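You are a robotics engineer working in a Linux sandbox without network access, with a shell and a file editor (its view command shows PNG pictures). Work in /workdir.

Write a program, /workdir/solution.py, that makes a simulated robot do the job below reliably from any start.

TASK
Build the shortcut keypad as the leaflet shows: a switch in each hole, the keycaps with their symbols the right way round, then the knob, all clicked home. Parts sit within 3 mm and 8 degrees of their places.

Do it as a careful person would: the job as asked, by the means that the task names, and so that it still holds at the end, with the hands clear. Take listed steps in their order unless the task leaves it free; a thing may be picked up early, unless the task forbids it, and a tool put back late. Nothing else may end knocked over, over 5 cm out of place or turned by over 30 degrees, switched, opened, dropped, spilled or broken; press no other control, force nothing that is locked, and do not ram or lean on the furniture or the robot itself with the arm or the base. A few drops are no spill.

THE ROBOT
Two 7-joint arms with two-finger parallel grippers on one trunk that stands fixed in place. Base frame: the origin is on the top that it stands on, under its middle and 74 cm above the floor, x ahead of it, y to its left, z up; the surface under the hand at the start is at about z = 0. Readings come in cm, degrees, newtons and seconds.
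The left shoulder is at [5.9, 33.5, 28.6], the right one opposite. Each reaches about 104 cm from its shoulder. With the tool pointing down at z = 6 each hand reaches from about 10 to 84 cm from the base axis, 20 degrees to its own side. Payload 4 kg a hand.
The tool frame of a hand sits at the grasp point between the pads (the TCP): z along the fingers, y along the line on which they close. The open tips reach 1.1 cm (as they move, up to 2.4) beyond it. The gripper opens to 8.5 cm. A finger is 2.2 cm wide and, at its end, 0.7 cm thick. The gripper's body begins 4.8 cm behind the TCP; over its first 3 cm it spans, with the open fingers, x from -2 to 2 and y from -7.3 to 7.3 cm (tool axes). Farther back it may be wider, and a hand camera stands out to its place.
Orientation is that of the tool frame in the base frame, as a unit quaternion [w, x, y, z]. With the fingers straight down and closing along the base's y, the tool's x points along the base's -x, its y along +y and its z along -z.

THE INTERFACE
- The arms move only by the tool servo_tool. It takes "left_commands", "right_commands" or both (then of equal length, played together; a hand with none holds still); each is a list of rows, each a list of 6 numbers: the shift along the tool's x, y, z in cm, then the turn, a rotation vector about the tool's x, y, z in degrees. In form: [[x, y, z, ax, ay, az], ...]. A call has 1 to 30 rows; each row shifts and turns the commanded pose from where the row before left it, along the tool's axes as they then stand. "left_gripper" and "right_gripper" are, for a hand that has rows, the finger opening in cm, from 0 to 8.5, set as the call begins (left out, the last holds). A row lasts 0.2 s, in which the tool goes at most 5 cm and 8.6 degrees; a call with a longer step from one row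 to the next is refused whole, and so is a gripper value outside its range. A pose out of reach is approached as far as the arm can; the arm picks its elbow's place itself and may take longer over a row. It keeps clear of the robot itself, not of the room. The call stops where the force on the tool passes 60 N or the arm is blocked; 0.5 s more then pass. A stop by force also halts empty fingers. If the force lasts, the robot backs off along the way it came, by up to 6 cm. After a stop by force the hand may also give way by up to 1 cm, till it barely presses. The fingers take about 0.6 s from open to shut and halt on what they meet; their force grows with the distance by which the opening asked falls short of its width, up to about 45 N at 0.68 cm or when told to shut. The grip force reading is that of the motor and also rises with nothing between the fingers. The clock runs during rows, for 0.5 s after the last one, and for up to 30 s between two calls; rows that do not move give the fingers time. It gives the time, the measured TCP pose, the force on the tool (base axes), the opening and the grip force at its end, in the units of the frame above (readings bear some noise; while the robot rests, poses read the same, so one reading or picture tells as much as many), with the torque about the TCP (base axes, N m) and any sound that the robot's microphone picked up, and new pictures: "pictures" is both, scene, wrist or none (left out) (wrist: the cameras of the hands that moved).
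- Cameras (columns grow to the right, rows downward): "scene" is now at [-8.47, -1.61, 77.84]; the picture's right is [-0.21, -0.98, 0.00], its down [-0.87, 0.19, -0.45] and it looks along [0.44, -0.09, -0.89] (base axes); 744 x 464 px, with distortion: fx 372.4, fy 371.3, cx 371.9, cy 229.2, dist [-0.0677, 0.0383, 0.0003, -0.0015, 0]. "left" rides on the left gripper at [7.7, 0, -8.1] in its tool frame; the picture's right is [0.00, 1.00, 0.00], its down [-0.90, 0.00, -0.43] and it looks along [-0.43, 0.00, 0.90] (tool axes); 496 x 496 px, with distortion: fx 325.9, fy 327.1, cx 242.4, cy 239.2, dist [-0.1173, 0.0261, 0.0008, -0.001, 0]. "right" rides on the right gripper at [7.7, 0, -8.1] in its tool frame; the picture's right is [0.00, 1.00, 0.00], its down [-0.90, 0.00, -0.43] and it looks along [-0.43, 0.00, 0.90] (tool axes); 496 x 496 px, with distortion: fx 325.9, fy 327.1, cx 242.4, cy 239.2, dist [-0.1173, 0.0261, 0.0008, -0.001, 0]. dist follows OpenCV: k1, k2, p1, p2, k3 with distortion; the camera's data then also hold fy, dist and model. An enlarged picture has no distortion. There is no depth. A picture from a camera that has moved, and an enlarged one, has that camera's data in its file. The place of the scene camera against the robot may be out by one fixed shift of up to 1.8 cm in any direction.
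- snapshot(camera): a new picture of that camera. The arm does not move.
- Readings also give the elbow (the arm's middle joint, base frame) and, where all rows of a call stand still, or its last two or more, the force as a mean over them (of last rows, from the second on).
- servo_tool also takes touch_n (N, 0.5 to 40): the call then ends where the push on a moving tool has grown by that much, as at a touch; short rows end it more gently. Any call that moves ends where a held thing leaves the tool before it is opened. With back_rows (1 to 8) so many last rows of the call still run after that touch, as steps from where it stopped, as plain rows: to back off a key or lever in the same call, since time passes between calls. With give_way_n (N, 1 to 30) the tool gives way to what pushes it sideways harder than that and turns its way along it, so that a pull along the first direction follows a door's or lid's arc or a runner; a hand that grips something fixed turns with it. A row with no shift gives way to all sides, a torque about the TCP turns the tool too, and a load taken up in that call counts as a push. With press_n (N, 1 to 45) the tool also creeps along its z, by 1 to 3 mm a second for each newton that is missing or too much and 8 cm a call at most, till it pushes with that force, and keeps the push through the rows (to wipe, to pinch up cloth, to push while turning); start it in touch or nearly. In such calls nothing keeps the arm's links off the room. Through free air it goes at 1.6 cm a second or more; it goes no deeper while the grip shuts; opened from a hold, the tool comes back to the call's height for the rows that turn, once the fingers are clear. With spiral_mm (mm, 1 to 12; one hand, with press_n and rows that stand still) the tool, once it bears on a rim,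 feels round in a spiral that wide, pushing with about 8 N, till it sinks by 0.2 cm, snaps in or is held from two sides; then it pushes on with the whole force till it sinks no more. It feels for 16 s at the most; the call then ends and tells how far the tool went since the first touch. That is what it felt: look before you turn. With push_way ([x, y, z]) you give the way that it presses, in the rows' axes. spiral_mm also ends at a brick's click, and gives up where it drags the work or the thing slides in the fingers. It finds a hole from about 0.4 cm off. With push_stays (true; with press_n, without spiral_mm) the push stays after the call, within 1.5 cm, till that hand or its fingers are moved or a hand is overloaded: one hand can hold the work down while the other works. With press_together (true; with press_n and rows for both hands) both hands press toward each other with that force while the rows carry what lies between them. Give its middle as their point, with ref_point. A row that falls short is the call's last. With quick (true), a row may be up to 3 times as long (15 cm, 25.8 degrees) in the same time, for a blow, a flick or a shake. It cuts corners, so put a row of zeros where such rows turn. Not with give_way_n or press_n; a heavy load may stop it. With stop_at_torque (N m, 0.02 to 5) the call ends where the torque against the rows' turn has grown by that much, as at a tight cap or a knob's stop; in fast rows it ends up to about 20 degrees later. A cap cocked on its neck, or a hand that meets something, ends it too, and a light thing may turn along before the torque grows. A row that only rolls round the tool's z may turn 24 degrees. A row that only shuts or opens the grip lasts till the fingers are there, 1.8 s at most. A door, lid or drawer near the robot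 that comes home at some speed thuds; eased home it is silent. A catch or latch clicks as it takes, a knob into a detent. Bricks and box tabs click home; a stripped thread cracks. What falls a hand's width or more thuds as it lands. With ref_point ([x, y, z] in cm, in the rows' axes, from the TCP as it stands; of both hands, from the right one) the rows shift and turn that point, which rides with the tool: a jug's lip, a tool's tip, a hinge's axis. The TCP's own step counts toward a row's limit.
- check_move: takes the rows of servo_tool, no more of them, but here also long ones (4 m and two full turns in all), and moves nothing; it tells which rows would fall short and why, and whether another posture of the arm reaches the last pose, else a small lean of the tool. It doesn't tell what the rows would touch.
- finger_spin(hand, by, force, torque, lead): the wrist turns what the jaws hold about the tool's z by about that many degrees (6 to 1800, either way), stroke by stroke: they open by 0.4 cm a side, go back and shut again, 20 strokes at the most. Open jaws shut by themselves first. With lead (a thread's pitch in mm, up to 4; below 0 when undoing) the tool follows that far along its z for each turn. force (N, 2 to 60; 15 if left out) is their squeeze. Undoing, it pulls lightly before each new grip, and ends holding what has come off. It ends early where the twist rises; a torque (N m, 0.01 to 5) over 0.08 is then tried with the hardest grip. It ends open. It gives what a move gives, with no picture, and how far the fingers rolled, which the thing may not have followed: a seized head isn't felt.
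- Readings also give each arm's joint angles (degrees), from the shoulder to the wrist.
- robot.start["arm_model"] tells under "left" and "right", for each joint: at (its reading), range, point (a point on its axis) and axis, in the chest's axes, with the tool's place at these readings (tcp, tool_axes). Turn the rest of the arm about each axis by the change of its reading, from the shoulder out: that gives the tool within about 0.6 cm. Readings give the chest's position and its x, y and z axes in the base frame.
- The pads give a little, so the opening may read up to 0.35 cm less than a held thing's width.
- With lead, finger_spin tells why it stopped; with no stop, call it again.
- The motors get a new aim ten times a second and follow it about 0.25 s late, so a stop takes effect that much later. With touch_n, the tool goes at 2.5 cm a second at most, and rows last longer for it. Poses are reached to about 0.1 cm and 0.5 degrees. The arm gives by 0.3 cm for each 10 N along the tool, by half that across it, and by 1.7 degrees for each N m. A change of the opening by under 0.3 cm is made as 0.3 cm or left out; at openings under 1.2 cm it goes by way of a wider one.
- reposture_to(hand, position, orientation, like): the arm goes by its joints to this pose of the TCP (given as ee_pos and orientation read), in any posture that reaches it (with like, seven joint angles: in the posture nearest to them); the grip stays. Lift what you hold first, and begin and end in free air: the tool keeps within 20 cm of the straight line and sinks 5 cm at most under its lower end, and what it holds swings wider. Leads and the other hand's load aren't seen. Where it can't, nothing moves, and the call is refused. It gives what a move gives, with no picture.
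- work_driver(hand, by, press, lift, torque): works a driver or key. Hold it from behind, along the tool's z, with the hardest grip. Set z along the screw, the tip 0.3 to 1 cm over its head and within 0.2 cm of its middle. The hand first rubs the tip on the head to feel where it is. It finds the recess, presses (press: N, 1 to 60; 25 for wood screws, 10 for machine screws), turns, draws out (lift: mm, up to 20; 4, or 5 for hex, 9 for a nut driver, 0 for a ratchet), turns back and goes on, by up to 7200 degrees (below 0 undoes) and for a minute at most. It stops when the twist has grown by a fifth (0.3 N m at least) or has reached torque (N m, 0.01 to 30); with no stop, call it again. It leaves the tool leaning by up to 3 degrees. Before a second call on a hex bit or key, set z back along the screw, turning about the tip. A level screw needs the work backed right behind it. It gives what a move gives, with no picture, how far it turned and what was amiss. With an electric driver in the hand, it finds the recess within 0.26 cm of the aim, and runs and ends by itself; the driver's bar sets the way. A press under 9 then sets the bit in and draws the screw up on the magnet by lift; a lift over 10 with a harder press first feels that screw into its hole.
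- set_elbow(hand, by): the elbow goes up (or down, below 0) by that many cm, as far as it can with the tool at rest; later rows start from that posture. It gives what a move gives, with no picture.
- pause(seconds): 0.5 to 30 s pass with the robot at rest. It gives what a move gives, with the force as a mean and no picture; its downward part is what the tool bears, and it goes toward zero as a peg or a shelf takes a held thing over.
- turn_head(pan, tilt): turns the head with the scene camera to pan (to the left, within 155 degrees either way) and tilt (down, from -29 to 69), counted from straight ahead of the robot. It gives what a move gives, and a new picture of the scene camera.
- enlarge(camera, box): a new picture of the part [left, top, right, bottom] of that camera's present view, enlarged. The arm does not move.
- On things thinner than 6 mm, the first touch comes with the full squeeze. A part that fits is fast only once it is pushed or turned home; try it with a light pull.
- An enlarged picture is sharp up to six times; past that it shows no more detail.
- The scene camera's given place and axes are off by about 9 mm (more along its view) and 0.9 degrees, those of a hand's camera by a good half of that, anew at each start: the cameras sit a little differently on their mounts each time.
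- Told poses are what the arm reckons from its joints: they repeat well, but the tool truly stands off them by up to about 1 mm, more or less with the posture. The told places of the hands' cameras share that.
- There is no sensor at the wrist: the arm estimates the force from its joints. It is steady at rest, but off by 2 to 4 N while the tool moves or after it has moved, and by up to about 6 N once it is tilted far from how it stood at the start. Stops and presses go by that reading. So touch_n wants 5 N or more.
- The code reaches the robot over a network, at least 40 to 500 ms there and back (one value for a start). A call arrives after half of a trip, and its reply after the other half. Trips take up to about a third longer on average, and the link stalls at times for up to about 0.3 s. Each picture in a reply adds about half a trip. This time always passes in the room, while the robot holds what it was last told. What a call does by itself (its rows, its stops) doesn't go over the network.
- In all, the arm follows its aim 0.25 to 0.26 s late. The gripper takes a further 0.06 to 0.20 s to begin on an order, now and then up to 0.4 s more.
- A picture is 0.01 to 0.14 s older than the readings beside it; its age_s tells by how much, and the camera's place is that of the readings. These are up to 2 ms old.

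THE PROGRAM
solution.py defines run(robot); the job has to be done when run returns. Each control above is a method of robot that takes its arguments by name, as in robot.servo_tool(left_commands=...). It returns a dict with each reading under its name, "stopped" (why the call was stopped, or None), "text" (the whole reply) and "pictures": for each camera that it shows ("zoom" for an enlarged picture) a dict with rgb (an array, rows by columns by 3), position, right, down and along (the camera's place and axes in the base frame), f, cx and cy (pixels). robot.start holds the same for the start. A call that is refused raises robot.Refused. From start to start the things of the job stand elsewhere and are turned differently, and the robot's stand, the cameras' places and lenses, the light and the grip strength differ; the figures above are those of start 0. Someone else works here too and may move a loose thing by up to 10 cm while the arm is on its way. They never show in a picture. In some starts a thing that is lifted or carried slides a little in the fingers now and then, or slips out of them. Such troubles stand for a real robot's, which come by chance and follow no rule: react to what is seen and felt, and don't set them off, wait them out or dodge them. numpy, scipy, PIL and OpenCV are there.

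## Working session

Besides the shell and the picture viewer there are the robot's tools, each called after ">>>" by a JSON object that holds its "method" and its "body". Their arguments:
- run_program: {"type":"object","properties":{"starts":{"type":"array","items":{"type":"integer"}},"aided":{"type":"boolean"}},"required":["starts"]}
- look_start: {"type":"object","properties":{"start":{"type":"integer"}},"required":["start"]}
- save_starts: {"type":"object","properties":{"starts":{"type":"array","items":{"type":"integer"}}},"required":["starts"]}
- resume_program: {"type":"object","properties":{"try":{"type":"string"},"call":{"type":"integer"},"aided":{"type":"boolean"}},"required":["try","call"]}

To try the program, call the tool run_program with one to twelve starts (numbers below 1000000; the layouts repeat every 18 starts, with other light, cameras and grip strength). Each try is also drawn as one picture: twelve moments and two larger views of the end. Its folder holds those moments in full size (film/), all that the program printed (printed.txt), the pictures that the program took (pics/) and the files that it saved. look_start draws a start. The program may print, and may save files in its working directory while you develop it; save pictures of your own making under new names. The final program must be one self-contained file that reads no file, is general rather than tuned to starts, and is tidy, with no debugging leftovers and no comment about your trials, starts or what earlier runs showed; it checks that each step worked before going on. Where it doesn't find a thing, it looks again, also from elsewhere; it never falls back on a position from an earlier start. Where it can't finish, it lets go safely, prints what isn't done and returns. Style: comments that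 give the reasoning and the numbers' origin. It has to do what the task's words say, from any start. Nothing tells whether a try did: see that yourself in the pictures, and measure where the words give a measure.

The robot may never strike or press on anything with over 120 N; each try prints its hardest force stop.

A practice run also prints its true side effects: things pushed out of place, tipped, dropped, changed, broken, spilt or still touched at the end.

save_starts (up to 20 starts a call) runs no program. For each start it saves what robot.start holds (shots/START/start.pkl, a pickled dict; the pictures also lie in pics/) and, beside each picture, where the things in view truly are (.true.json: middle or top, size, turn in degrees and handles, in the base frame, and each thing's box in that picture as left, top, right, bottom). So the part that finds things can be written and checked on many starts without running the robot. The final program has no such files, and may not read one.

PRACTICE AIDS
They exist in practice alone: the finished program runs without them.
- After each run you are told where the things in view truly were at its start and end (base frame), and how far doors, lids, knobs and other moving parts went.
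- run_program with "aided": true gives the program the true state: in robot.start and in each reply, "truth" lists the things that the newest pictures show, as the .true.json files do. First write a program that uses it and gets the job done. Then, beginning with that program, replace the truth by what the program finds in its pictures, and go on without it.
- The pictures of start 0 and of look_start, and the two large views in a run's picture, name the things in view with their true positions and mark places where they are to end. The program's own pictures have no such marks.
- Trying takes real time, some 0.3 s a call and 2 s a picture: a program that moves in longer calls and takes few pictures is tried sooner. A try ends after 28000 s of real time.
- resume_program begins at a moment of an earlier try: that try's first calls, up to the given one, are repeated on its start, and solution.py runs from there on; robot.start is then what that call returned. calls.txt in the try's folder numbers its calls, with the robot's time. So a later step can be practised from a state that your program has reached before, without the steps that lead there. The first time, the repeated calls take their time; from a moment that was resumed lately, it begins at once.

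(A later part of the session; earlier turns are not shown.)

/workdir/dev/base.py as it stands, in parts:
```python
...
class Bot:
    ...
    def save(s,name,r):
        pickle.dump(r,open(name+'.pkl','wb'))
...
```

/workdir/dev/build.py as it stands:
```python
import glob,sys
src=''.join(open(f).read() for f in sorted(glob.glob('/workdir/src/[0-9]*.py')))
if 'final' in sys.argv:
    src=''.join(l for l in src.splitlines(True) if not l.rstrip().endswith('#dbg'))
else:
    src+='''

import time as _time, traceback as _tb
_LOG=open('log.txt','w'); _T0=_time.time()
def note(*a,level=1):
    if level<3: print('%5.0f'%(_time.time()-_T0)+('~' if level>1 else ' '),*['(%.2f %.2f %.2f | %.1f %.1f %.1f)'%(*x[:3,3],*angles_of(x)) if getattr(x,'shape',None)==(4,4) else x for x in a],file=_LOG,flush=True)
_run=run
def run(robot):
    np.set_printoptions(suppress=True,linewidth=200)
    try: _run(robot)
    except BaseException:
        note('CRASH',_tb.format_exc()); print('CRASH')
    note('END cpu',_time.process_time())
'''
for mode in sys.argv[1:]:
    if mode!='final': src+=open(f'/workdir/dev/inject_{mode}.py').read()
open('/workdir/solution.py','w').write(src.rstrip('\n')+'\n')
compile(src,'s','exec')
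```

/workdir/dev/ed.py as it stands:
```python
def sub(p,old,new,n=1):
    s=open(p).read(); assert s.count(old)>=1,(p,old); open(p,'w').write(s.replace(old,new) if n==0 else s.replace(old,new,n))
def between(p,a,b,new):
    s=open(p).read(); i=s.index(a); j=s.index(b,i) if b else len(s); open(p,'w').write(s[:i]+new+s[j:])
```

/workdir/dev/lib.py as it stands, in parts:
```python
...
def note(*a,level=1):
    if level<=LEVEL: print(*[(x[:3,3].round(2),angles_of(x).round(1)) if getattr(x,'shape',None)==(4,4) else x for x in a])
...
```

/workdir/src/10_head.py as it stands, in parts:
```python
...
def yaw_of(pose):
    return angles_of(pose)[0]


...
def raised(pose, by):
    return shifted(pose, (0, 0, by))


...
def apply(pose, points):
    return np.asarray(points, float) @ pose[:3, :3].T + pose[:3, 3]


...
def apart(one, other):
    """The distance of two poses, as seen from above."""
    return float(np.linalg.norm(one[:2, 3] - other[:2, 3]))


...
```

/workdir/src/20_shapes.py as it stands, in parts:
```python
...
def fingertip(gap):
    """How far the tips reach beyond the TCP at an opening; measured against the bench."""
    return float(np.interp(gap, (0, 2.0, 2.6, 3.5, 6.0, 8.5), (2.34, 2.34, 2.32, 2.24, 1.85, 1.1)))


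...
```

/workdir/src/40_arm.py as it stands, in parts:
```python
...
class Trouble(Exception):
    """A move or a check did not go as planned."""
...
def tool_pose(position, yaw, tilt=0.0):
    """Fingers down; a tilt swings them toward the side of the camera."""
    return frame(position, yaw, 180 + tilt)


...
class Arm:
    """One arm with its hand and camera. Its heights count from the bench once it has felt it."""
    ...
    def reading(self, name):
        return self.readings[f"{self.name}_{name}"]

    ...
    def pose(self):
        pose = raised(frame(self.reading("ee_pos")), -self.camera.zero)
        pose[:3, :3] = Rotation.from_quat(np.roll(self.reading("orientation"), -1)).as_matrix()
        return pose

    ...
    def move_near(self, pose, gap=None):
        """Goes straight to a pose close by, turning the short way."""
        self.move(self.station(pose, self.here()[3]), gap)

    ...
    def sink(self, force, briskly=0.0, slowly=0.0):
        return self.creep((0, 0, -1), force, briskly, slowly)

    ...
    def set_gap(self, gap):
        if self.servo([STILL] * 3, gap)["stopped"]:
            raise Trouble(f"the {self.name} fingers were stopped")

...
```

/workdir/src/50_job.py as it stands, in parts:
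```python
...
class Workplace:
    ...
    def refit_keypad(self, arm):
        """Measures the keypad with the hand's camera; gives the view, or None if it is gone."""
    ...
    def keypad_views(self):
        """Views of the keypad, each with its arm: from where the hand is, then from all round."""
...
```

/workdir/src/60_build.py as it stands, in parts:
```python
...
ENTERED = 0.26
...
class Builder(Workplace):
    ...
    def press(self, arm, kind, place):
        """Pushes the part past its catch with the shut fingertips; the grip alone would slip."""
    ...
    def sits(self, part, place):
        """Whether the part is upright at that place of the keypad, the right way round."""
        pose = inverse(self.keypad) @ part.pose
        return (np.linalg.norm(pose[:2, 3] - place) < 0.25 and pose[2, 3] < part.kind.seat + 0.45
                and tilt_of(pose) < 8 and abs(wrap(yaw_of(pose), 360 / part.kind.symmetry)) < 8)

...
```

>>> {"method": "run_program", "body": {"starts": [20,21,24,27,28,30,37,47]}}

```text
start 20: the program ran to its end; ended at 1334 s after 880 calls; force stops 0; side effects: none; picture: runs/026_start20/film.png
truly, at the start (base frame, cm): shortcut keypad middle [50.1, -8.1, 1.5], turned 6.0 degrees; key mechanism middle [32.8, -7.4, 0.8], turned 4.0 degrees; key mechanism middle [39.1, -13.8, 0.8], turned 157.0 degrees; key mechanism middle [20.8, -16.3, 0.8], turned -81.0 degrees; key mechanism middle [47.4, 3.9, 0.8], turned 176.0 degrees; key mechanism middle [42.9, 7.3, 0.8], turned -92.0 degrees; key mechanism middle [28.3, -10.8, 0.8], turned -165.0 degrees; key mechanism middle [54.7, 0.8, 0.8], turned -40.0 degrees; key mechanism middle [29.5, -0.7, 0.8], turned -142.0 degrees; key mechanism middle [27.9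, -5.3, 0.8], turned 87.0 degrees; red keycap middle [63.3, 3.0, 0.6], turned -59.0 degrees; green keycap middle [76.6, -16.4, 0.6], turned 167.0 degrees; yellow keycap middle [68.5, -0.9, 0.6], turned -17.0 degrees; black keycap middle [50.3, -29.0, 0.6], turned 151.0 degrees; blue keycap middle [61.6, -18.5, 0.6], turned -51.0 degrees; white keycap middle [75.3, -9.1, 0.6], turned -64.0 degrees
truly, at the end (base frame, cm): shortcut keypad middle [48.9, -16.8, 1.5], turned -3.0 degrees; key mechanism middle [51.4, -15.2, 1.9], turned 177.0 degrees; key mechanism middle [51.2, -18.6, 1.9], turned -93.0 degrees; key mechanism middle [53.7, -15.3, 1.9], turned 178.0 degrees; key mechanism middle [46.4, -18.4, 1.9], turned -3.0 degrees; key mechanism middle [48.8, -18.5, 1.9], turned 178.0 degrees; key mechanism middle [49.0, -15.1, 1.9], turned 87.0 degrees; red keycap middle [44.2, -14.9, 2.9], turned -93.0 degrees; green keycap middle [46.6, -15.0, 2.9], turned -2.0 degrees; yellow keycap middle [49.0, -15.1, 2.9], turned -3.0 degrees; black keycap middle [51.4, -15.2, 2.9], turned 178.0 degrees; blue keycap middle [53.7, -15.3, 2.9], turned -3.0 degrees; white keycap middle [44.0, -18.3, 2.9], turned -2.0 degrees; orange keycap middle [46.4, -18.4, 2.9], turned 178.0 degrees; purple keycap middle [48.8, -18.5, 2.9], turned -93.0 degrees; teal keycap middle [51.2, -18.6, 2.9], turned -3.0 degrees

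start 21: the program ran to its end; ended at 1039 s after 771 calls; force stops 0; side effects: none; picture: runs/026_start21/film.png
truly, at the start (base frame, cm): shortcut keypad middle [41.6, -10.8, 1.5], turned 66.0 degrees; key mechanism middle [48.0, 4.9, 0.8], turned -74.0 degrees; key mechanism middle [28.7, 1.6, 0.8], turned -98.0 degrees; key mechanism middle [43.8, 10.3, 0.8], turned -39.0 degrees; key mechanism middle [56.0, -18.2, 0.8], turned 124.0 degrees; key mechanism middle [21.6, -2.3, 0.8], turned -76.0 degrees; key mechanism middle [33.7, 14.3, 0.8], turned -149.0 degrees; key mechanism middle [62.1, 12.1, 0.8], turned 11.0 degrees; key mechanism middle [24.9, 10.6, 0.8], turned -53.0 degrees; key mechanism middle [30.9, -21.6, 0.8], turned 83.0 degrees; red keycap middle [63.4, -13.0, 0.6], turned -42.0 degrees; green keycap middle [62.7, -19.5, 0.6], turned 85.0 degrees; yellow keycap middle [54.8, -7.3, 0.6], turned 11.0 degrees; black keycap middle [61.5, -3.6, 0.6], turned 8.0 degrees; blue keycap middle [52.2, -12.7, 0.6], turned 158.0 degrees; white keycap middle [78.7, 1.6, 0.6], turned 68.0 degrees
truly, at the end (base frame, cm): shortcut keypad middle [41.6, -10.8, 1.5], turned 66.0 degrees; key mechanism middle [41.0, -7.9, 1.9], turned -24.0 degrees; key mechanism middle [39.1, -12.3, 1.9], turned -114.0 degrees; key mechanism middle [38.1, -14.5, 1.9], turned -24.0 degrees; key mechanism middle [44.1, -9.2, 1.9], turned 156.0 degrees; key mechanism middle [42.0, -5.7, 1.9], turned -24.0 degrees; key mechanism middle [43.2, -11.4, 1.9], turned 156.0 degrees; key mechanism middle [41.2, -15.8, 1.9], turned 66.0 degrees; key mechanism middle [40.1, -10.1, 1.9], turned -24.0 degrees; key mechanism middle [42.2, -13.6, 1.9],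 turned 66.0 degrees; red keycap middle [38.1, -14.5, 2.9], turned -24.0 degrees; green keycap middle [39.1, -12.3, 2.9], turned 66.0 degrees; yellow keycap middle [40.1, -10.1, 2.9], turned 65.0 degrees; black keycap middle [41.0, -7.9, 2.9], turned -24.0 degrees; blue keycap middle [42.0, -5.7, 2.9], turned 66.0 degrees; white keycap middle [41.2, -15.8, 2.9], turned 66.0 degrees

start 24: the program ran to its end; ended at 1294 s after 825 calls; force stops 0; side effects: none; picture: runs/026_start24/film.png
truly, at the start (base frame, cm): shortcut keypad middle [48.0, -5.5, 1.5], turned 0.0 degrees; key mechanism middle [27.2, -3.8, 0.8], turned 139.0 degrees; key mechanism middle [35.3, -10.6, 0.8], turned 94.0 degrees; key mechanism middle [32.8, -23.5, 0.8], turned 177.0 degrees; key mechanism middle [37.7, 6.1, 0.8], turned -53.0 degrees; key mechanism middle [37.0, -7.4, 0.8], turned -89.0 degrees; key mechanism middle [32.1, -6.7, 0.8], turned -36.0 degrees; key mechanism middle [41.6, 2.3, 0.8], turned 81.0 degrees; key mechanism middle [29.6, -17.6, 0.8], turned -126.0 degrees; key mechanism middle [18.1, 1.6, 0.8], turned -20.0 degrees; red keycap middle [75.0, -6.0, 0.6], turned 58.0 degrees; green keycap middle [79.8, -4.4, 0.6], turned -101.0 degrees; yellow keycap middle [74.4, -0.2, 0.6], turned -122.0 degrees; black keycap middle [60.4, -16.0, 0.6], turned 147.0 degrees; blue keycap middle [51.1, 12.4, 0.6], turned -50.0 degrees; white keycap middle [65.5, 7.4, 0.6], turned 170.0 degrees
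truly, at the end (base frame, cm): shortcut keypad middle [48.0, -5.5, 1.5], turned 0.0 degrees; key mechanism middle [43.2, -7.2, 1.9], turned -180.0 degrees; key mechanism middle [48.0, -7.2, 1.9], turned 90.0 degrees; key mechanism middle [43.2, -3.8, 1.9], turned -180.0 degrees; key mechanism middle [50.4, -3.8, 1.9], turned -90.0 degrees; key mechanism middle [45.6, -7.2, 1.9], turned -90.0 degrees; key mechanism middle [48.0, -3.8, 1.9], turned 0.0 degrees; key mechanism middle [50.4, -7.2, 1.9], turned -90.0 degrees; key mechanism middle [52.8, -3.8, 1.9], turned 0.0 degrees; red keycap middle [43.2, -3.8, 2.9], turned 90.0 degrees; green keycap middle [45.6, -3.8, 2.9], turned 0.0 degrees; yellow keycap middle [48.0, -3.8, 2.9], turned -180.0 degrees; black keycap middle [50.4, -3.8, 2.9], turned -180.0 degrees; blue keycap middle [52.8, -3.8, 2.9], turned 0.0 degrees; white keycap middle [43.2, -7.2, 2.9], turned 180.0 degrees; orange keycap middle [45.6, -7.2, 2.9], turned -180.0 degrees

start 27: the program ran to its end; ended at 991 s after 751 calls; force stops 0; side effects: none; picture: runs/026_start27/film.png
truly, at the start (base frame, cm): shortcut keypad middle [21.6, -4.3, 1.5], turned -47.0 degrees; key mechanism middle [35.0, -6.3, 0.8], turned 102.0 degrees; key mechanism middle [42.3, 3.2, 0.8], turned 157.0 degrees; key mechanism middle [36.6, -10.0, 0.8], turned -172.0 degrees; key mechanism middle [21.9, 25.4, 0.8], turned -48.0 degrees; key mechanism middle [36.3, 10.8, 0.8], turned -74.0 degrees; key mechanism middle [8.7, 6.1, 0.8], turned 172.0 degrees; key mechanism middle [33.0, 4.0, 0.8], turned 96.0 degrees; key mechanism middle [38.0, 0.0, 0.8], turned -142.0 degrees; key mechanism middle [23.5, 11.1, 0.8], turned 165.0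 degrees; red keycap middle [17.4, -26.8, 0.6], turned 49.0 degrees; green keycap middle [30.4, -30.5, 0.6], turned 60.0 degrees; yellow keycap middle [41.4, -14.7, 0.6], turned -173.0 degrees; black keycap middle [17.1, -20.4, 0.6], turned -29.0 degrees; blue keycap middle [15.8, -15.5, 0.6], turned -97.0 degrees; white keycap middle [45.4, -28.1, 0.6], turned -37.0 degrees
truly, at the end (base frame, cm): shortcut keypad middle [21.6, -4.3, 1.5], turned -47.0 degrees; key mechanism middle [26.1, -6.7, 1.9], turned -137.0 degrees; key mechanism middle [22.0, -7.2, 1.9], turned 133.0 degrees; key mechanism middle [24.5, -4.9, 1.9], turned 133.0 degrees; red keycap middle [19.6, 0.4, 2.9], turned 43.0 degrees; green keycap middle [21.2, -1.4, 2.9], turned -47.0 degrees; yellow keycap middle [22.9, -3.1, 2.9], turned 133.0 degrees; black keycap middle [24.5, -4.9, 2.9], turned -47.0 degrees; blue keycap middle [26.1, -6.7, 2.9], turned -47.0 degrees; white keycap middle [17.1, -1.9, 2.9], turned -47.0 degrees; orange keycap middle [18.7, -3.7, 2.9], turned 43.0 degrees; purple keycap middle [20.4, -5.4, 2.9], turned -48.0 degrees; teal keycap middle [22.0, -7.2, 2.9], turned -47.0 degrees; volume knob middle [24.0, -9.3, 2.8], turned -31.0 degrees; knurled thumb nut middle [32.5, -47.8, 1.2], turned -90.0 degrees; knurled thumb nut middle [32.5, -53.0, 1.2], turned -90.0 degrees

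start 28: the program ran to its end; ended at 1362 s after 773 calls; force stops 0; side effects: none; picture: runs/026_start28/film.png
truly, at the start (base frame, cm): shortcut keypad middle [47.5, -12.5, 1.5], turned 75.0 degrees; key mechanism middle [56.5, -17.2, 0.8], turned -67.0 degrees; key mechanism middle [56.3, -2.3, 0.8], turned 38.0 degrees; key mechanism middle [26.4, -6.1, 0.8], turned -122.0 degrees; key mechanism middle [42.2, 1.2, 0.8], turned 2.0 degrees; key mechanism middle [37.3, -19.5, 0.8], turned 42.0 degrees; key mechanism middle [44.2, 9.8, 0.8], turned 87.0 degrees; key mechanism middle [34.9, 1.8, 0.8], turned 73.0 degrees; key mechanism middle [23.8, -18.2, 0.8], turned -148.0 degrees; key mechanism middle [31.0, 5.3, 0.8], turned -64.0 degrees; red keycap middle [65.0, -11.3, 0.6], turned 31.0 degrees; green keycap middle [65.1, -15.4, 0.6], turned -135.0 degrees; yellow keycap middle [64.1, 8.9, 0.6], turned -81.0 degrees; black keycap middle [61.1, 4.7, 0.6], turned 142.0 degrees; blue keycap middle [61.7, -6.9, 0.6], turned -3.0 degrees; white keycap middle [71.8, 1.9, 0.6], turned -85.0 degrees
truly, at the end (base frame, cm): shortcut keypad middle [47.6, -12.4, 1.5], turned 75.0 degrees; key mechanism middle [48.0, -17.5, 1.9], turned -105.0 degrees; key mechanism middle [47.2, -7.4, 1.9], turned 75.0 degrees; key mechanism middle [44.7, -16.6, 1.9], turned 75.0 degrees; key mechanism middle [49.3, -12.9, 1.9], turned 75.0 degrees; key mechanism middle [45.4, -14.3, 1.9], turned 75.0 degrees; key mechanism middle [49.9, -10.6, 1.9], turned -105.0 degrees; key mechanism middle [48.6, -15.2, 1.9], turned -15.0 degrees; red keycap middle [44.7, -16.6, 2.9], turned -15.0 degrees; green keycap middle [45.4, -14.3, 2.9], turned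 75.0 degrees; yellow keycap middle [46.0, -12.0, 2.9], turned -105.0 degrees; black keycap middle [46.6, -9.7, 2.9], turned 166.0 degrees; blue keycap middle [47.2, -7.4, 2.9], turned 75.0 degrees; white keycap middle [48.0, -17.5, 2.9], turned -105.0 degrees; orange keycap middle [48.6, -15.2, 2.9], turned 75.0 degrees; purple keycap middle [49.3, -12.9, 2.9], turned -15.0 degrees

start 30: the program ran to its end; ended at 1065 s after 769 calls; force stops 0; side effects: none; picture: runs/026_start30/film.png
truly, at the start (base frame, cm): shortcut keypad middle [44.1, -6.8, 1.5], turned -87.0 degrees; key mechanism middle [25.6, -15.2, 0.8], turned 150.0 degrees; key mechanism middle [29.4, 1.8, 0.8], turned 46.0 degrees; key mechanism middle [36.1, -25.8, 0.8], turned 5.0 degrees; key mechanism middle [34.3, -8.0, 0.8], turned -154.0 degrees; key mechanism middle [40.7, 11.8, 0.8], turned -34.0 degrees; key mechanism middle [39.0, 7.1, 0.8], turned 168.0 degrees; key mechanism middle [55.8, -12.7, 0.8], turned -61.0 degrees; key mechanism middle [22.7, -9.5, 0.8], turned 84.0 degrees; key mechanism middle [19.3, 9.6, 0.8], turned -153.0 degrees; red keycap middle [66.9, 8.2, 0.6], turned -107.0 degrees; green keycap middle [72.5, -16.4, 0.6], turned -83.0 degrees; yellow keycap middle [52.4, 3.0, 0.6], turned -110.0 degrees; black keycap middle [55.3, -0.9, 0.6], turned 93.0 degrees; blue keycap middle [61.2, -3.0, 0.6], turned 31.0 degrees; white keycap middle [68.9, -9.2, 0.6], turned -82.0 degrees
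truly, at the end (base frame, cm): shortcut keypad middle [44.2, -6.8, 1.5], turned -87.0 degrees; key mechanism middle [42.6, -9.3, 1.9], turned 93.0 degrees; key mechanism middle [45.8, -4.4, 1.9], turned -177.0 degrees; key mechanism middle [42.5, -6.9, 1.9], turned -87.0 degrees; key mechanism middle [45.9, -6.8, 1.9], turned -87.0 degrees; key mechanism middle [42.4, -4.5, 1.9], turned 93.0 degrees; key mechanism middle [46.1, -11.5, 1.9], turned -177.0 degrees; red keycap middle [45.7, -2.0, 2.9], turned -88.0 degrees; green keycap middle [45.8, -4.4, 2.9], turned -88.0 degrees; yellow keycap middle [45.9, -6.8, 2.9], turned -88.0 degrees; black keycap middle [46.0, -9.1, 2.9], turned 92.0 degrees; blue keycap middle [46.1, -11.5, 2.9], turned -88.0 degrees; white keycap middle [42.3, -2.1, 2.9], turned -88.0 degrees; orange keycap middle [42.4, -4.5, 2.9], turned 92.0 degrees; purple keycap middle [42.5, -6.9, 2.9], turned 2.0 degrees; teal keycap middle [42.6, -9.3, 2.9], turned -88.0 degrees

start 37: the program ran to its end; ended at 1174 s after 794 calls; force stops 0; side effects: none; picture: runs/026_start37/film.png
truly, at the start (base frame, cm): shortcut keypad middle [43.5, -5.2, 1.5], turned -3.0 degrees; key mechanism middle [43.6, 5.7, 0.8], turned 117.0 degrees; key mechanism middle [44.2, -23.0, 0.8], turned -117.0 degrees; key mechanism middle [38.3, -12.7, 0.8], turned -179.0 degrees; key mechanism middle [53.3, -12.6, 0.8], turned -47.0 degrees; key mechanism middle [17.1, -10.0, 0.8], turned 138.0 degrees; key mechanism middle [26.7, 0.4, 0.8], turned 43.0 degrees; key mechanism middle [15.5, 9.8, 0.8], turned -69.0 degrees; key mechanism middle [14.4, -15.2, 0.8], turned 44.0 degrees; key mechanism middle [38.3, 4.7, 0.8], turned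 43.0 degrees; red keycap middle [67.0, -15.2, 0.6], turned -22.0 degrees; green keycap middle [76.7, -6.7, 0.6], turned 82.0 degrees; yellow keycap middle [67.7, 1.9, 0.6], turned -67.0 degrees; black keycap middle [53.8, -7.8, 0.6], turned 65.0 degrees; blue keycap middle [54.6, -2.9, 0.6], turned 77.0 degrees; white keycap middle [72.9, 12.8, 0.6], turned -94.0 degrees
truly, at the end (base frame, cm): shortcut keypad middle [43.5, -5.1, 1.5], turned -3.0 degrees; key mechanism middle [41.2, -3.3, 1.9], turned 87.0 degrees; key mechanism middle [38.8, -3.2, 1.9], turned 177.0 degrees; key mechanism middle [46.0, -3.6, 1.9], turned -3.0 degrees; key mechanism middle [41.0, -6.7, 1.9], turned 177.0 degrees; key mechanism middle [48.4, -3.7, 1.9], turned 87.0 degrees; key mechanism middle [38.6, -6.6, 1.9], turned -93.0 degrees; key mechanism middle [43.4, -6.8, 1.9], turned 87.0 degrees; key mechanism middle [45.8, -7.0, 1.9], turned 87.0 degrees; red keycap middle [38.8, -3.2, 2.9], turned -3.0 degrees; green keycap middle [41.2, -3.3, 2.9], turned -3.0 degrees; yellow keycap middle [43.6, -3.4, 2.9], turned -3.0 degrees; black keycap middle [46.0, -3.6, 2.9], turned 88.0 degrees; blue keycap middle [48.4, -3.7, 2.9], turned -3.0 degrees; white keycap middle [38.6, -6.6, 2.9], turned 177.0 degrees; orange keycap middle [41.0, -6.7, 2.9], turned -3.0 degrees

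start 47: the program ran to its end; ended at 1025 s after 814 calls; force stops 0; side effects: none; picture: runs/026_start47/film.png
truly, at the start (base frame, cm): shortcut keypad middle [20.1, 0.2, 1.5], turned 178.0 degrees; key mechanism middle [15.2, -18.5, 0.8], turned -106.0 degrees; key mechanism middle [3.6, 25.4, 0.8], turned -87.0 degrees; key mechanism middle [29.0, 8.2, 0.8], turned -104.0 degrees; key mechanism middle [26.7, 18.5, 0.8], turned -6.0 degrees; key mechanism middle [21.9, 18.0, 0.8], turned -42.0 degrees; key mechanism middle [14.8, 24.1, 0.8], turned -24.0 degrees; key mechanism middle [42.1, 23.1, 0.8], turned -102.0 degrees; key mechanism middle [38.2, 16.5, 0.8], turned 175.0 degrees; key mechanism middle [28.3, 13.8, 0.8], turned 77.0 degrees; red keycap middle [15.6, -27.5, 0.6], turned -89.0 degrees; green keycap middle [21.9, -23.7, 0.6], turned -7.0 degrees; yellow keycap middle [42.5, -17.7, 0.6], turned -49.0 degrees; black keycap middle [23.9, -9.6, 0.6], turned -82.0 degrees; blue keycap middle [32.2, -11.9, 0.6], turned 15.0 degrees; white keycap middle [45.1, -23.8, 0.6], turned 120.0 degrees
truly, at the end (base frame, cm): shortcut keypad middle [20.2, 0.2, 1.5], turned 178.0 degrees; key mechanism middle [15.3, -1.3, 1.9], turned -92.0 degrees; key mechanism middle [17.8, 2.0, 1.9], turned -92.0 degrees; key mechanism middle [22.5, -1.6, 1.9], turned -92.0 degrees; key mechanism middle [17.7, -1.4, 1.9], turned -2.0 degrees; key mechanism middle [22.6, 1.8, 1.9], turned -2.0 degrees; key mechanism middle [20.2, 1.9, 1.9], turned -2.0 degrees; key mechanism middle [25.0, 1.7, 1.9], turned 178.0 degrees; key mechanism middle [24.9, -1.7, 1.9], turned 178.0 degrees; key mechanism middle [20.1, -1.5, 1.9], turned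 88.0 degrees; red keycap middle [24.9, -1.7, 2.9], turned -93.0 degrees; green keycap middle [22.5, -1.6, 2.9], turned 178.0 degrees; yellow keycap middle [20.1, -1.5, 2.9], turned -2.0 degrees; black keycap middle [17.7, -1.4, 2.9], turned -92.0 degrees; blue keycap middle [15.3, -1.3, 2.9], turned 178.0 degrees; white keycap middle [25.0, 1.7, 2.9], turned 178.0 degrees
```

```bash
cd /workdir; for r in runs/026_*; do echo "$r steps=$(grep -c '=== step' $r/log.txt) clicks=$(grep -c 'pressed.*True' $r/log.txt) felt=$(grep -c ' felt ' $r/log.txt) printed=[$(cat $r/printed.txt | head -c 200)]"; grep -E "TROUBLE|STRAY|swept|STOP|CRASH|keypad found|heard.*(thud|crack)" $r/log.txt | cut -c1-150; done; cat dev/stats.py | head -30
```

```text
runs/026_start20 steps=19 clicks=18 felt=1 printed=[]
  186  TROUBLE bearings again
  625     STOP stopped in row 3 (left hand): it sank and bears again, or is held from two sides; the commanded pose is now the measured one (43.99 -18
runs/026_start21 steps=19 clicks=19 felt=0 printed=[]
runs/026_start24 steps=19 clicks=19 felt=0 printed=[]
runs/026_start27 steps=19 clicks=19 felt=1 printed=[]
 1093     STOP stopped in row 3 (right hand): it sank and bears again, or is held from two sides; the commanded pose is now the measured one (23.86 -9
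runs/026_start28 steps=19 clicks=19 felt=0 printed=[]
runs/026_start30 steps=19 clicks=19 felt=0 printed=[]
  954  TROUBLE <run_path>.Trouble: the orange keycap does not lie as expected
runs/026_start37 steps=19 clicks=19 felt=0 printed=[]
runs/026_start47 steps=19 clicks=19 felt=0 printed=[]
import sys,re,numpy as np,collections
np.set_printoptions(suppress=True,precision=3,linewidth=200)
A=lambda s:np.array(s.split(),float)
R=collections.defaultdict(list)
for run in sys.argv[1:]:
    cur={}; F=collections.Counter()
    for l in open(run+'/log.txt'):
        if '=== step' in l: k=l.split()[-1]; cur={}
        if m:=re.search(r'held \[(.*?)\] \[(.*?)\] moved \[(.*?)\] (\S+)',l): cur.update(moved=A(m[3]),ang=A(m[2]),sup=float(m[4]))
        if (m:=re.search(r'keypad fit \((.*?)\|',l)) and 'touch' not in cur: cur['kz']=A(m[1])[2]-1.6
        if m:=re.search(r' touch \[(.*?)\]',l): cur['touch']=A(m[1])
        if m:=re.search(r'home\? .*?\[(.*?)\] (\S+) \((.*?), (.*?), \[(.*?)\]',l): cur['home']=[float(m[4]),max(map(float,m[5].split(',')))]
        if (m:=re.search(r'pressed (\d+) True \[(.*?)\]',l)) and 'home' in cur and 'touch' in cur:
            F[k[:3],m[1]]+=1; R[k].append([*cur['moved'],cur['ang'][1],cur['sup'],cur['kz'],*cur['touch'],A(m[2])[2],*cur['home']])
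    print(run,dict(F))
print('      moved xyz, pitch, sup, kz, touch xyz, pressed z, home sup, like')
for k,v in R.items():
    v=np.array(v); print(k,len(v)); print(' mean',v.mean(0)); print(' std ',v.std(0)); print(' min ',v.min(0)); print(' max ',v.max(0))
    print(' touch+movedz',(v[:,8]+v[:,2]).std().round(3),'touch-movedz',(v[:,8]-v[:,2]).std().round(3),'with kz',(v[:,8]+v[:,2]+v[:,5]).std().round(3), 'touch-pressed',(v[:,8]-v[:,9]).mean().round(3),(v[:,8]-v[:,9]).std().round(3))
```

```bash
cd /workdir && grep -v '~' runs/026_start20/log.txt | sed -n '1,36p' | cut -c1-150; echo ...; grep -B12 -A14 " felt " runs/026_start20/log.txt | cut -c1-190; grep -n "pressed" runs/026_start20/log.txt | grep -v True | grep -v "pressed 22" | cut -c1-120
```

```text
   26  find_keypad [0.94, 0.94, 0.94, 0.92] (48.90 -9.41 2.50 | 5.7 0.0 -0.0)
   35  leaflet [53.6 11.8  4.4] [0.78, 0.78, 0.45, 0.34, 0.33, 0.31, 0.33, 0.33]
   50  find_keypad [0.97, 0.88, 0.6, 0.58] (50.36 -8.41 1.53 | 5.5 -0.2 0.1)
   58  find_keypad [0.94, 0.94, 0.94, 0.94] (48.86 -9.39 1.60 | 5.7 0.0 -0.0)
   58  unmoved? (48.90 -9.41 1.60 | 5.7 0.0 -0.0) (48.86 -9.39 1.60 | 5.7 0.0 -0.0)
   65  find_keypad [0.97, 0.88, 0.6, 0.59] (50.35 -8.41 1.58 | 5.5 -0.4 0.4)
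   77  find_keypad [0.96, 0.87, 0.6, 0.59] (50.28 -8.45 1.49 | 5.5 -0.2 0.3)
   84  find_keypad [0.96, 0.87, 0.58, 0.57] (50.51 -8.00 1.49 | 5.5 0.2 0.1)
   90  find_keypad [0.97, 0.87, 0.67, 0.63] (50.48 -8.18 1.49 | 5.5 -0.1 -0.0)
   97  find_keypad [0.94, 0.84, 0.6, 0.59] (50.06 -8.49 1.52 | 5.5 -0.5 0.1)
  103  find_keypad [0.91, 0.84, 0.4, 0.39] (48.47 -17.02 1.52 | -2.4 -0.1 -0.1)
  108  find_keypad [0.45, 0.38, 0.34, 0.32] (47.85 -16.12 2.39 | -2.3 -0.2 -0.2)
  121  find_keypad [0.93, 0.85, 0.75, 0.74] (48.93 -16.43 1.53 | -2.4 0.3 -0.1)
  121  calibrate left 4 [-0.275  0.34   0.057  0.079  0.422 -0.108 -0.2    0.352  0.149] rms px 0.17 [1.02 1.02 0.96] 0.02 1.0 [187. 171. 204. 216.]
  121  keypad (50.12 -8.08 1.60 | 5.6 -0.0 0.0)
  133  find_keypad [0.62, 0.56, 0.23, 0.18] (48.18 -16.14 1.56 | -2.8 0.1 -0.0)
  145  find_keypad [0.96, 0.94, 0.87, 0.86] (48.17 -16.85 0.34 | -2.7 0.1 0.2)
  156  find_keypad [0.43, 0.34, 0.22, 0.21] (50.73 -16.99 1.84 | -3.0 0.1 -0.0)
  161  find_keypad [0.61, 0.53, 0.36, 0.34] (47.85 -16.85 1.32 | -2.8 0.1 0.1)
  168  find_keypad [0.98, 0.88, 0.47, 0.45] (48.37 -16.44 0.37 | -2.8 -0.2 0.5)
  172  find_keypad [0.75, 0.7, 0.55, 0.47] (48.69 -16.25 1.00 | -2.8 4.3 -0.2)
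  179  find_keypad [0.72, 0.63, 0.4, 0.4] (48.94 -16.70 0.94 | -2.6 0.0 0.4)
  179  calibrate right 5 [ 0.151  0.013 -1.376 -0.379  0.396  0.016  0.653 -0.699  0.6  ] rms px 0.18 [1.01 1.02 0.97] 0.08 1.0 [201. 201. 192. 165. 1
  179  keypad (48.80 -16.87 1.60 | -2.2 -0.0 0.0)
  186  find_keypad [0.93, 0.93, 0.88, 0.87] (47.58 -18.17 1.60 | -2.2 0.0 -0.0)
  186  unmoved? (48.90 -9.41 1.60 | 5.7 0.0 -0.0) (47.58 -18.17 1.60 | -2.2 0.0 -0.0)
  186  TROUBLE bearings again
  203  find_keypad [0.93, 0.9, 0.87, 0.86] (47.81 -18.25 1.37 | -2.3 0.0 -0.0)
  208  leaflet [53.7 11.8  4.4] [0.78, 0.78, 0.56, 0.34, 0.33, 0.29, 0.33, 0.33]
  221  find_keypad [0.98, 0.89, 0.55, 0.48] (48.80 -16.79 1.62 | -2.3 0.1 0.1)
  229  find_keypad [0.94, 0.93, 0.93, 0.88] (47.77 -18.21 1.60 | -2.1 0.0 -0.0)
  229  unmoved? (47.81 -18.25 1.60 | -2.3 0.0 -0.0) (47.77 -18.21 1.60 | -2.1 0.0 -0.0)
  233     move missed by [ 0.39 -0.05  0.17  0.39  0.05  0.1 ] [-0.7, 0.7, -1.3]
  237  find_keypad [0.98, 0.88, 0.55, 0.48] (48.80 -16.80 1.65 | -2.3 -0.0 0.2)
  248  find_keypad [0.97, 0.88, 0.56, 0.48] (48.80 -16.79 1.60 | -2.3 0.2 0.2)
  254  find_keypad [0.98, 0.88, 0.57, 0.53] (48.80 -16.77 1.60 | -2.3 0.1 -0.2)
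...
  600    bench 0.04
  604    gripped (20.76 -16.34 2.90 | -170.6 -179.5 0.0) 1.44 20.8 [-0.6, -0.2, -0.4]
  606~   travel left (43.95 -18.30 7.30 | 177.5 -180.0 0.0) 1 [73.8, 42.4, 0.8, 90.4, -0.3, 47.1, -82.4]
  611    held [-0.091  0.019  2.927] [179.8   0.1  -0.5] moved [-0.08  0.03  0.06] 0.9 1.44
  614    keypad fit (48.84 -16.84 1.60 | -2.6 -0.0 -0.0) 0.99 0.83
  618~    sink 10 4.76 [-0.5, -0.4, -0.5] None
  618~    settle [ 0.01 -0.01  0.74] [-0.2  0.   0. ]
  618    hover [ 0.01 -0.01  0.74] [-0.2  0.   0. ]
  621~    sink 7 4.44 [-1.1, 0.7, -0.4] stopped in row 9 (left hand): the force on the tool changed by as much
  621    touch [ 0.06 -0.01  0.42] [-0.2  0.   0. ] [-1.1, 0.7, -0.4]
  625     heard snap
  625     STOP stopped in row 3 (left hand): it sank and bears again, or is held from two sides; the commanded pose is now the measured one (43.99 -18.28 4.01 | 177.6 179.9 -0.5)
  625    felt [-0.07  0.05 -0.01] True 1.44
  630    keypad fit (48.83 -16.80 1.60 | -2.8 -0.0 0.0) 1.0 0.82
  630    home? switch [0.03 0.   0.1 ] 0.1 (1.0, 0.97, [0.96])
  633~    sink 10 5.5 [-0.5, 0.0, 0.2] None
  639~    sink 22 4.99 [-1.1, 1.4, 1.7] stopped in row 22 (left hand): the force on the tool changed by as muc
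  639    pressed 22 False [-0.01 -0.06  0.02] [-1.1, 1.4, 1.7] 0.0
  646~    sink 32 4.99 [-1.6, 0.8, 1.8] stopped in row 22 (left hand): the force on the tool changed by as muc
  646    pressed 32 False [-0.01 -0.05  0.02] [-1.6, 0.8, 1.8] 0.0
  652~    sink 40 4.91 [-10.7, 12.2, 36.1] None
  652    pressed 40 False [-0.04 -0.13 -0.06] [-10.7, 12.2, 36.1] 0.0
  654     move missed by [ 0.07  0.06 -2.44  0.   -0.23 -0.11] [-0.5, 0.8, -1.9]
  654  === step 6 switch
  655  plan left switch (54.73 0.77 -0.00 | 50.1 -0.0 0.0) grip (54.73 0.77 2.92 | 140.1 180.0 0.0) to (46.35 -18.38 4.02 | 177.2 -180.0 -0.0) home 19 barred 0
  655~   travel left (54.73 0.77 8.92 | 140.1 180.0 0.0) 1 [52.6, 56.3, -2.1, 58.1, 1.9, 65.4, -52.1]
  659    seen [('red', [63.3, 3.0], 0.94), ('tea', [59.3, 1.3], 0.9), ('swi', [54.7, 0.8], 0.86)] [(0.73, 0.88, [0.96])]
259:  646    pressed 32 False [-0.01 -0.05  0.02] [-1.6, 0.8, 1.8] 0.0
261:  652    pressed 40 False [-0.04 -0.13 -0.06] [-10.7, 12.2, 36.1] 0.0
```

```bash
cd /workdir && cat > dev/ends.py <<'E'
import sys,glob,numpy as np,cv2,os
from PIL import Image
tiles=[]
for r in sys.argv[1:]:
    im=np.array(Image.open(r+'/film.png').convert('RGB'))[600:]
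    row=[]
    for part in (im[:,:640],im[:,640:]):
        m=(part[...,0]>220)&(part[...,1]<70)&(part[...,2]>220)
        if m.sum()>50:
            ys,xs=np.nonzero(m); cy,cx=int(np.median(ys)),int(np.median(xs))
            row.append((m.sum(),np.pad(part,((100,100),(220,220),(0,0)))[cy+20:cy+180,cx:cx+440]))
    end=row[0][1] if row else np.zeros((160,440,3),np.uint8)
    pics=sorted([f for f in glob.glob(r+'/pics/*.png') if f.endswith(('left.png','right.png'))],key=lambda f:int(os.path.basename(f).split('_')[0]))
    last=cv2.resize(np.array(Image.open(pics[-1]).convert('RGB'))[90:330,130:370],(240,240))
    t=np.hstack([cv2.resize(end,None,fx=1.5,fy=1.5,interpolation=cv2.INTER_CUBIC),last]).copy()
    cv2.putText(t,r.split('start')[1],(4,22),0,.8,(255,255,255),2); tiles.append(t)
if len(tiles)%2: tiles.append(tiles[0]*0)
Image.fromarray(np.vstack([np.hstack(tiles[i:i+2]) for i in range(0,len(tiles),2)])).save('tmp/m.png')
E
python dev/ends.py runs/026_*
```

```text
(no output)
```

View /workdir/tmp/m.png

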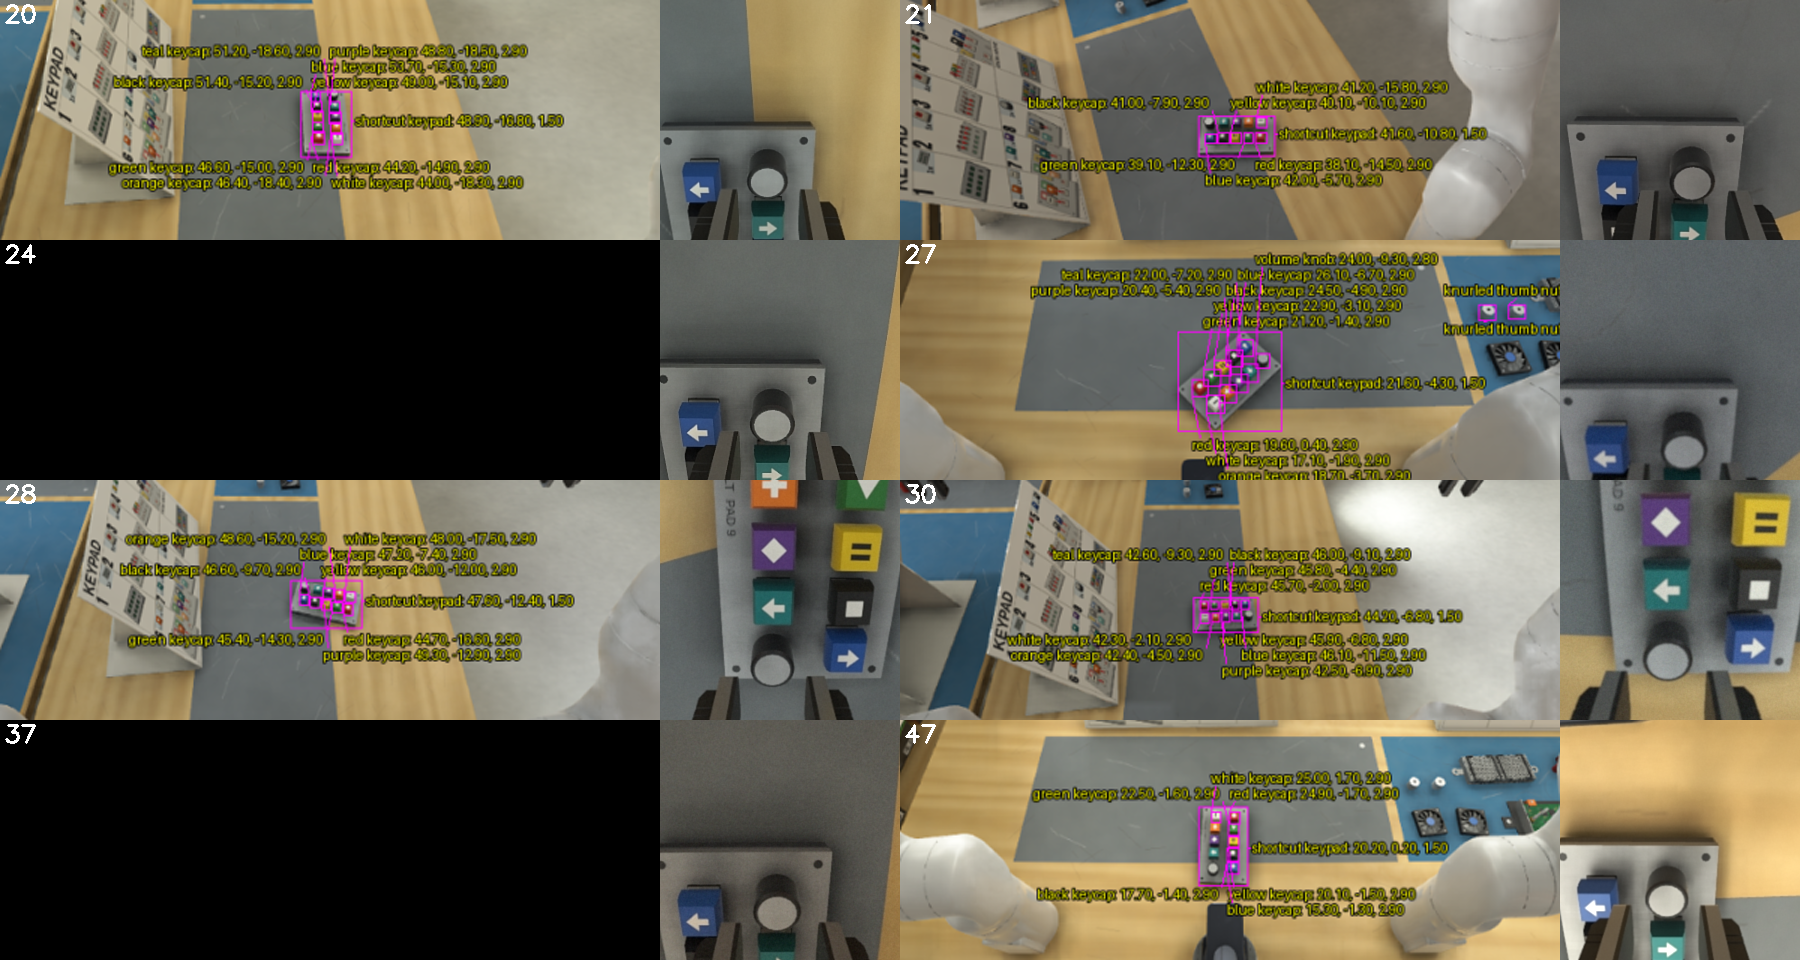

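```bash
cd /workdir && grep -v '~' runs/026_start30/log.txt | grep -B3 -A6 TROUBLE | cut -c1-200; cat runs/02[0-6]_*/log.txt | grep -o "pressed [0-9]* True" | sort | uniq -c; cat > tmp/tidy3.py <<'E'
exec(open('dev/ed.py').read())
B='src/60_build.py'
between(B,'    def press(self, arm, kind, place):','    def sits(self','''    def press(self, arm, kind, place):
        """Pushes the part past its catch with the shut fingertips, as the grip alone would slip.
        Gives whether it is home."""
        aimed_at = self.keypad
        top = apply(aimed_at, (*place, kind.seat + kind.height + fingertip(0)))
        top = tool_pose(top, yaw_of(arm.pose))
        arm.move_near(raised(top, arm.pose[2, 3] - top[2, 3]), gap=0.0)
        arm.set_gap(0.0)
        if arm.sink(10, briskly=arm.pose[2, 3] - top[2, 3] - 0.6):
            raise Trouble(f"the {kind.name} stands too high")
        arm.clicked = False
        for force in (22, 32, 40):      # push fits take up to 45 N; no harder than is needed
            if not arm.clicked:
                arm.sink(force, slowly=3.0)
                note("  pressed", force, arm.clicked, (arm.pose - top)[:3, 3].round(2), arm.reading("force"), arm.gap)  #dbg
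        proud = arm.pose[2, 3] - top[2, 3]
        arm.move_near(raised(top, 3))
        if arm.clicked:
            return True
        # Silence means that it had clicked as it was put in, if it was this part that was pressed.
        if self.refit_keypad(arm) is None or apart(self.keypad, aimed_at) > 0.4:
            raise Trouble("the keypad has moved under the fingers")
        return abs(proud) < ENTERED

''')
E
python tmp/tidy3.py; python - <<'E'
import json,glob,os
E
```

```text
  954    no plan by plans_aside 0 0
  954    no plan by plans_to_pinch 0 0
  954    no plan by plans_to_reach 0 0
  954  TROUBLE <run_path>.Trouble: the orange keycap does not lie as expected
  962  plan left orange keycap (69.40 8.17 0.00 | -6.4 0.0 0.0) grip (69.40 8.17 2.42 | 83.6 180.0 0.0) to (42.23 -4.44 4.77 | 92.5 -180.0 -0.0) home 41 barred 0
  971    seen [('ora', [69.5, 8.0], 0.92)] [(0.81, 0.98, [0.98])]
  971  plan left orange keycap (69.54 7.96 0.01 | -6.5 0.0 0.0) grip (69.54 7.96 2.42 | 83.5 180.0 0.0) to (42.23 -4.44 4.77 | 92.5 -180.0 -0.0) home 45 barred 0
  975    bench 0.01
  978    gripped (69.53 7.97 2.43 | 83.5 180.0 -0.2) 1.81 17.9 [-0.5, -0.6, 1.4]
  987    held [0.005 0.011 2.391] [-89.9   0.5  -0.7] moved [-0.    0.01 -0.02] 0.95 1.81
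    401 pressed 22 True
     54 pressed 32 True
```

```bash
cd /workdir && cat > tmp/tidy4.py <<'E'
exec(open('dev/ed.py').read())
B='src/60_build.py'
sub(B,'''        if self.refit_keypad(arm) is None or apart(self.keypad, aimed_at) > 0.4:
''','''        if not any(self.keypad_views()) or apart(self.keypad, aimed_at) > 0.4:
''')
E
python tmp/tidy4.py; cat > dev/inject_deaf.py <<'E'

# practice only: no click is ever heard
Arm.clicked=property(lambda self:False,lambda self,v:None)
E
python dev/build.py deaf
```

```text
(no output)
```

>>> {"method": "run_program", "body": {"starts": [4,14], "aided": true}}

```text
start 4: the program ran to its end; ended at 1073 s after 796 calls; force stops 0; side effects: none; picture: runs/027_start4/film.png
truly, at the start (base frame, cm): shortcut keypad middle [29.3, -8.8, 1.5], turned 25.0 degrees; key mechanism middle [13.9, -5.2, 0.8], turned 157.0 degrees; key mechanism middle [16.1, -9.5, 0.8], turned -69.0 degrees; key mechanism middle [39.2, 1.8, 0.8], turned -44.0 degrees; key mechanism middle [27.7, 3.2, 0.8], turned -152.0 degrees; key mechanism middle [15.1, -17.5, 0.8], turned 38.0 degrees; key mechanism middle [8.9, -4.1, 0.8], turned 117.0 degrees; key mechanism middle [6.3, -20.7, 0.8], turned 93.0 degrees; key mechanism middle [28.3, 8.1, 0.8], turned 33.0 degrees; key mechanism middle [34.6, -21.5, 0.8], turned -129.0 degrees; red keycap middle [61.5, -12.1, 0.6], turned 27.0 degrees; green keycap middle [54.3, -28.9, 0.6], turned 153.0 degrees; yellow keycap middle [40.9, -9.8, 0.6], turned 145.0 degrees; black keycap middle [46.5, -24.5, 0.6], turned -73.0 degrees; blue keycap middle [44.1, -3.6, 0.6], turned 13.0 degrees; white keycap middle [55.5, -2.2, 0.6], turned 134.0 degrees
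truly, at the end (base frame, cm): shortcut keypad middle [29.7, -8.9, 1.5], turned 24.0 degrees; key mechanism middle [28.2, -11.4, 1.9], turned -156.0 degrees; key mechanism middle [31.2, -6.4, 1.9], turned -66.0 degrees; key mechanism middle [26.8, -8.3, 1.9], turned -66.0 degrees; key mechanism middle [24.6, -9.3, 1.9], turned -156.0 degrees; key mechanism middle [26.0, -12.4, 1.9], turned 24.0 degrees; key mechanism middle [30.4, -10.4, 1.9], turned 114.0 degrees; key mechanism middle [32.6, -9.5, 1.9], turned 114.0 degrees; key mechanism middle [33.4, -5.4, 1.9], turned 24.0 degrees; key mechanism middle [29.0, -7.3, 1.9], turned -156.0 degrees; red keycap middle [24.6, -9.3, 2.9], turned 23.0 degrees; green keycap middle [26.8, -8.3, 2.9], turned 24.0 degrees; yellow keycap middle [29.0, -7.3, 2.9], turned -156.0 degrees; black keycap middle [31.2, -6.4, 2.9], turned -66.0 degrees; blue keycap middle [33.4, -5.4, 2.9], turned 24.0 degrees; white keycap middle [26.0, -12.4, 2.9], turned -156.0 degrees

start 14: the program ran to its end; ended at 1165 s after 863 calls; force stops 0; side effects: none; picture: runs/027_start14/film.png
truly, at the start (base frame, cm): shortcut keypad middle [45.2, -5.6, 1.5], turned 92.0 degrees; key mechanism middle [36.0, -9.9, 0.8], turned -67.0 degrees; key mechanism middle [15.9, 2.5, 0.8], turned -91.0 degrees; key mechanism middle [13.6, -12.5, 0.8], turned 99.0 degrees; key mechanism middle [38.7, 10.4, 0.8], turned -73.0 degrees; key mechanism middle [37.1, -20.1, 0.8], turned -173.0 degrees; key mechanism middle [25.1, 8.2, 0.8], turned -28.0 degrees; key mechanism middle [55.8, 7.1, 0.8], turned 153.0 degrees; key mechanism middle [29.6, -5.0, 0.8], turned -168.0 degrees; key mechanism middle [39.3, 4.5, 0.8],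 turned 153.0 degrees; red keycap middle [75.4, 4.2, 0.6], turned 13.0 degrees; green keycap middle [67.6, -14.0, 0.6], turned -120.0 degrees; yellow keycap middle [69.9, -4.9, 0.6], turned 17.0 degrees; black keycap middle [54.8, -3.7, 0.6], turned 127.0 degrees; blue keycap middle [59.0, 0.6, 0.6], turned 13.0 degrees; white keycap middle [66.5, 4.1, 0.6], turned -172.0 degrees
truly, at the end (base frame, cm): shortcut keypad middle [45.2, -5.7, 1.5], turned 92.0 degrees; key mechanism middle [43.6, -8.2, 1.9], turned -88.0 degrees; key mechanism middle [46.9, -3.3, 1.9], turned -88.0 degrees; key mechanism middle [46.9, -5.7, 1.9], turned 92.0 degrees; key mechanism middle [43.7, -10.6, 1.9], turned -178.0 degrees; key mechanism middle [47.0, -8.1, 1.9], turned -88.0 degrees; key mechanism middle [47.1, -10.5, 1.9], turned 92.0 degrees; key mechanism middle [43.4, -1.0, 1.9], turned 92.0 degrees; red keycap middle [43.7, -10.6, 2.9], turned 2.0 degrees; green keycap middle [43.6, -8.2, 2.9], turned 92.0 degrees; yellow keycap middle [43.5, -5.8, 2.9], turned 92.0 degrees; black keycap middle [43.5, -3.4, 2.9], turned 92.0 degrees; blue keycap middle [43.4, -1.0, 2.9], turned 92.0 degrees; white keycap middle [47.1, -10.5, 2.9], turned -88.0 degrees; orange keycap middle [47.0, -8.1, 2.9], turned 91.0 degrees; purple keycap middle [46.9, -5.7, 2.9], turned 2.0 degrees
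```

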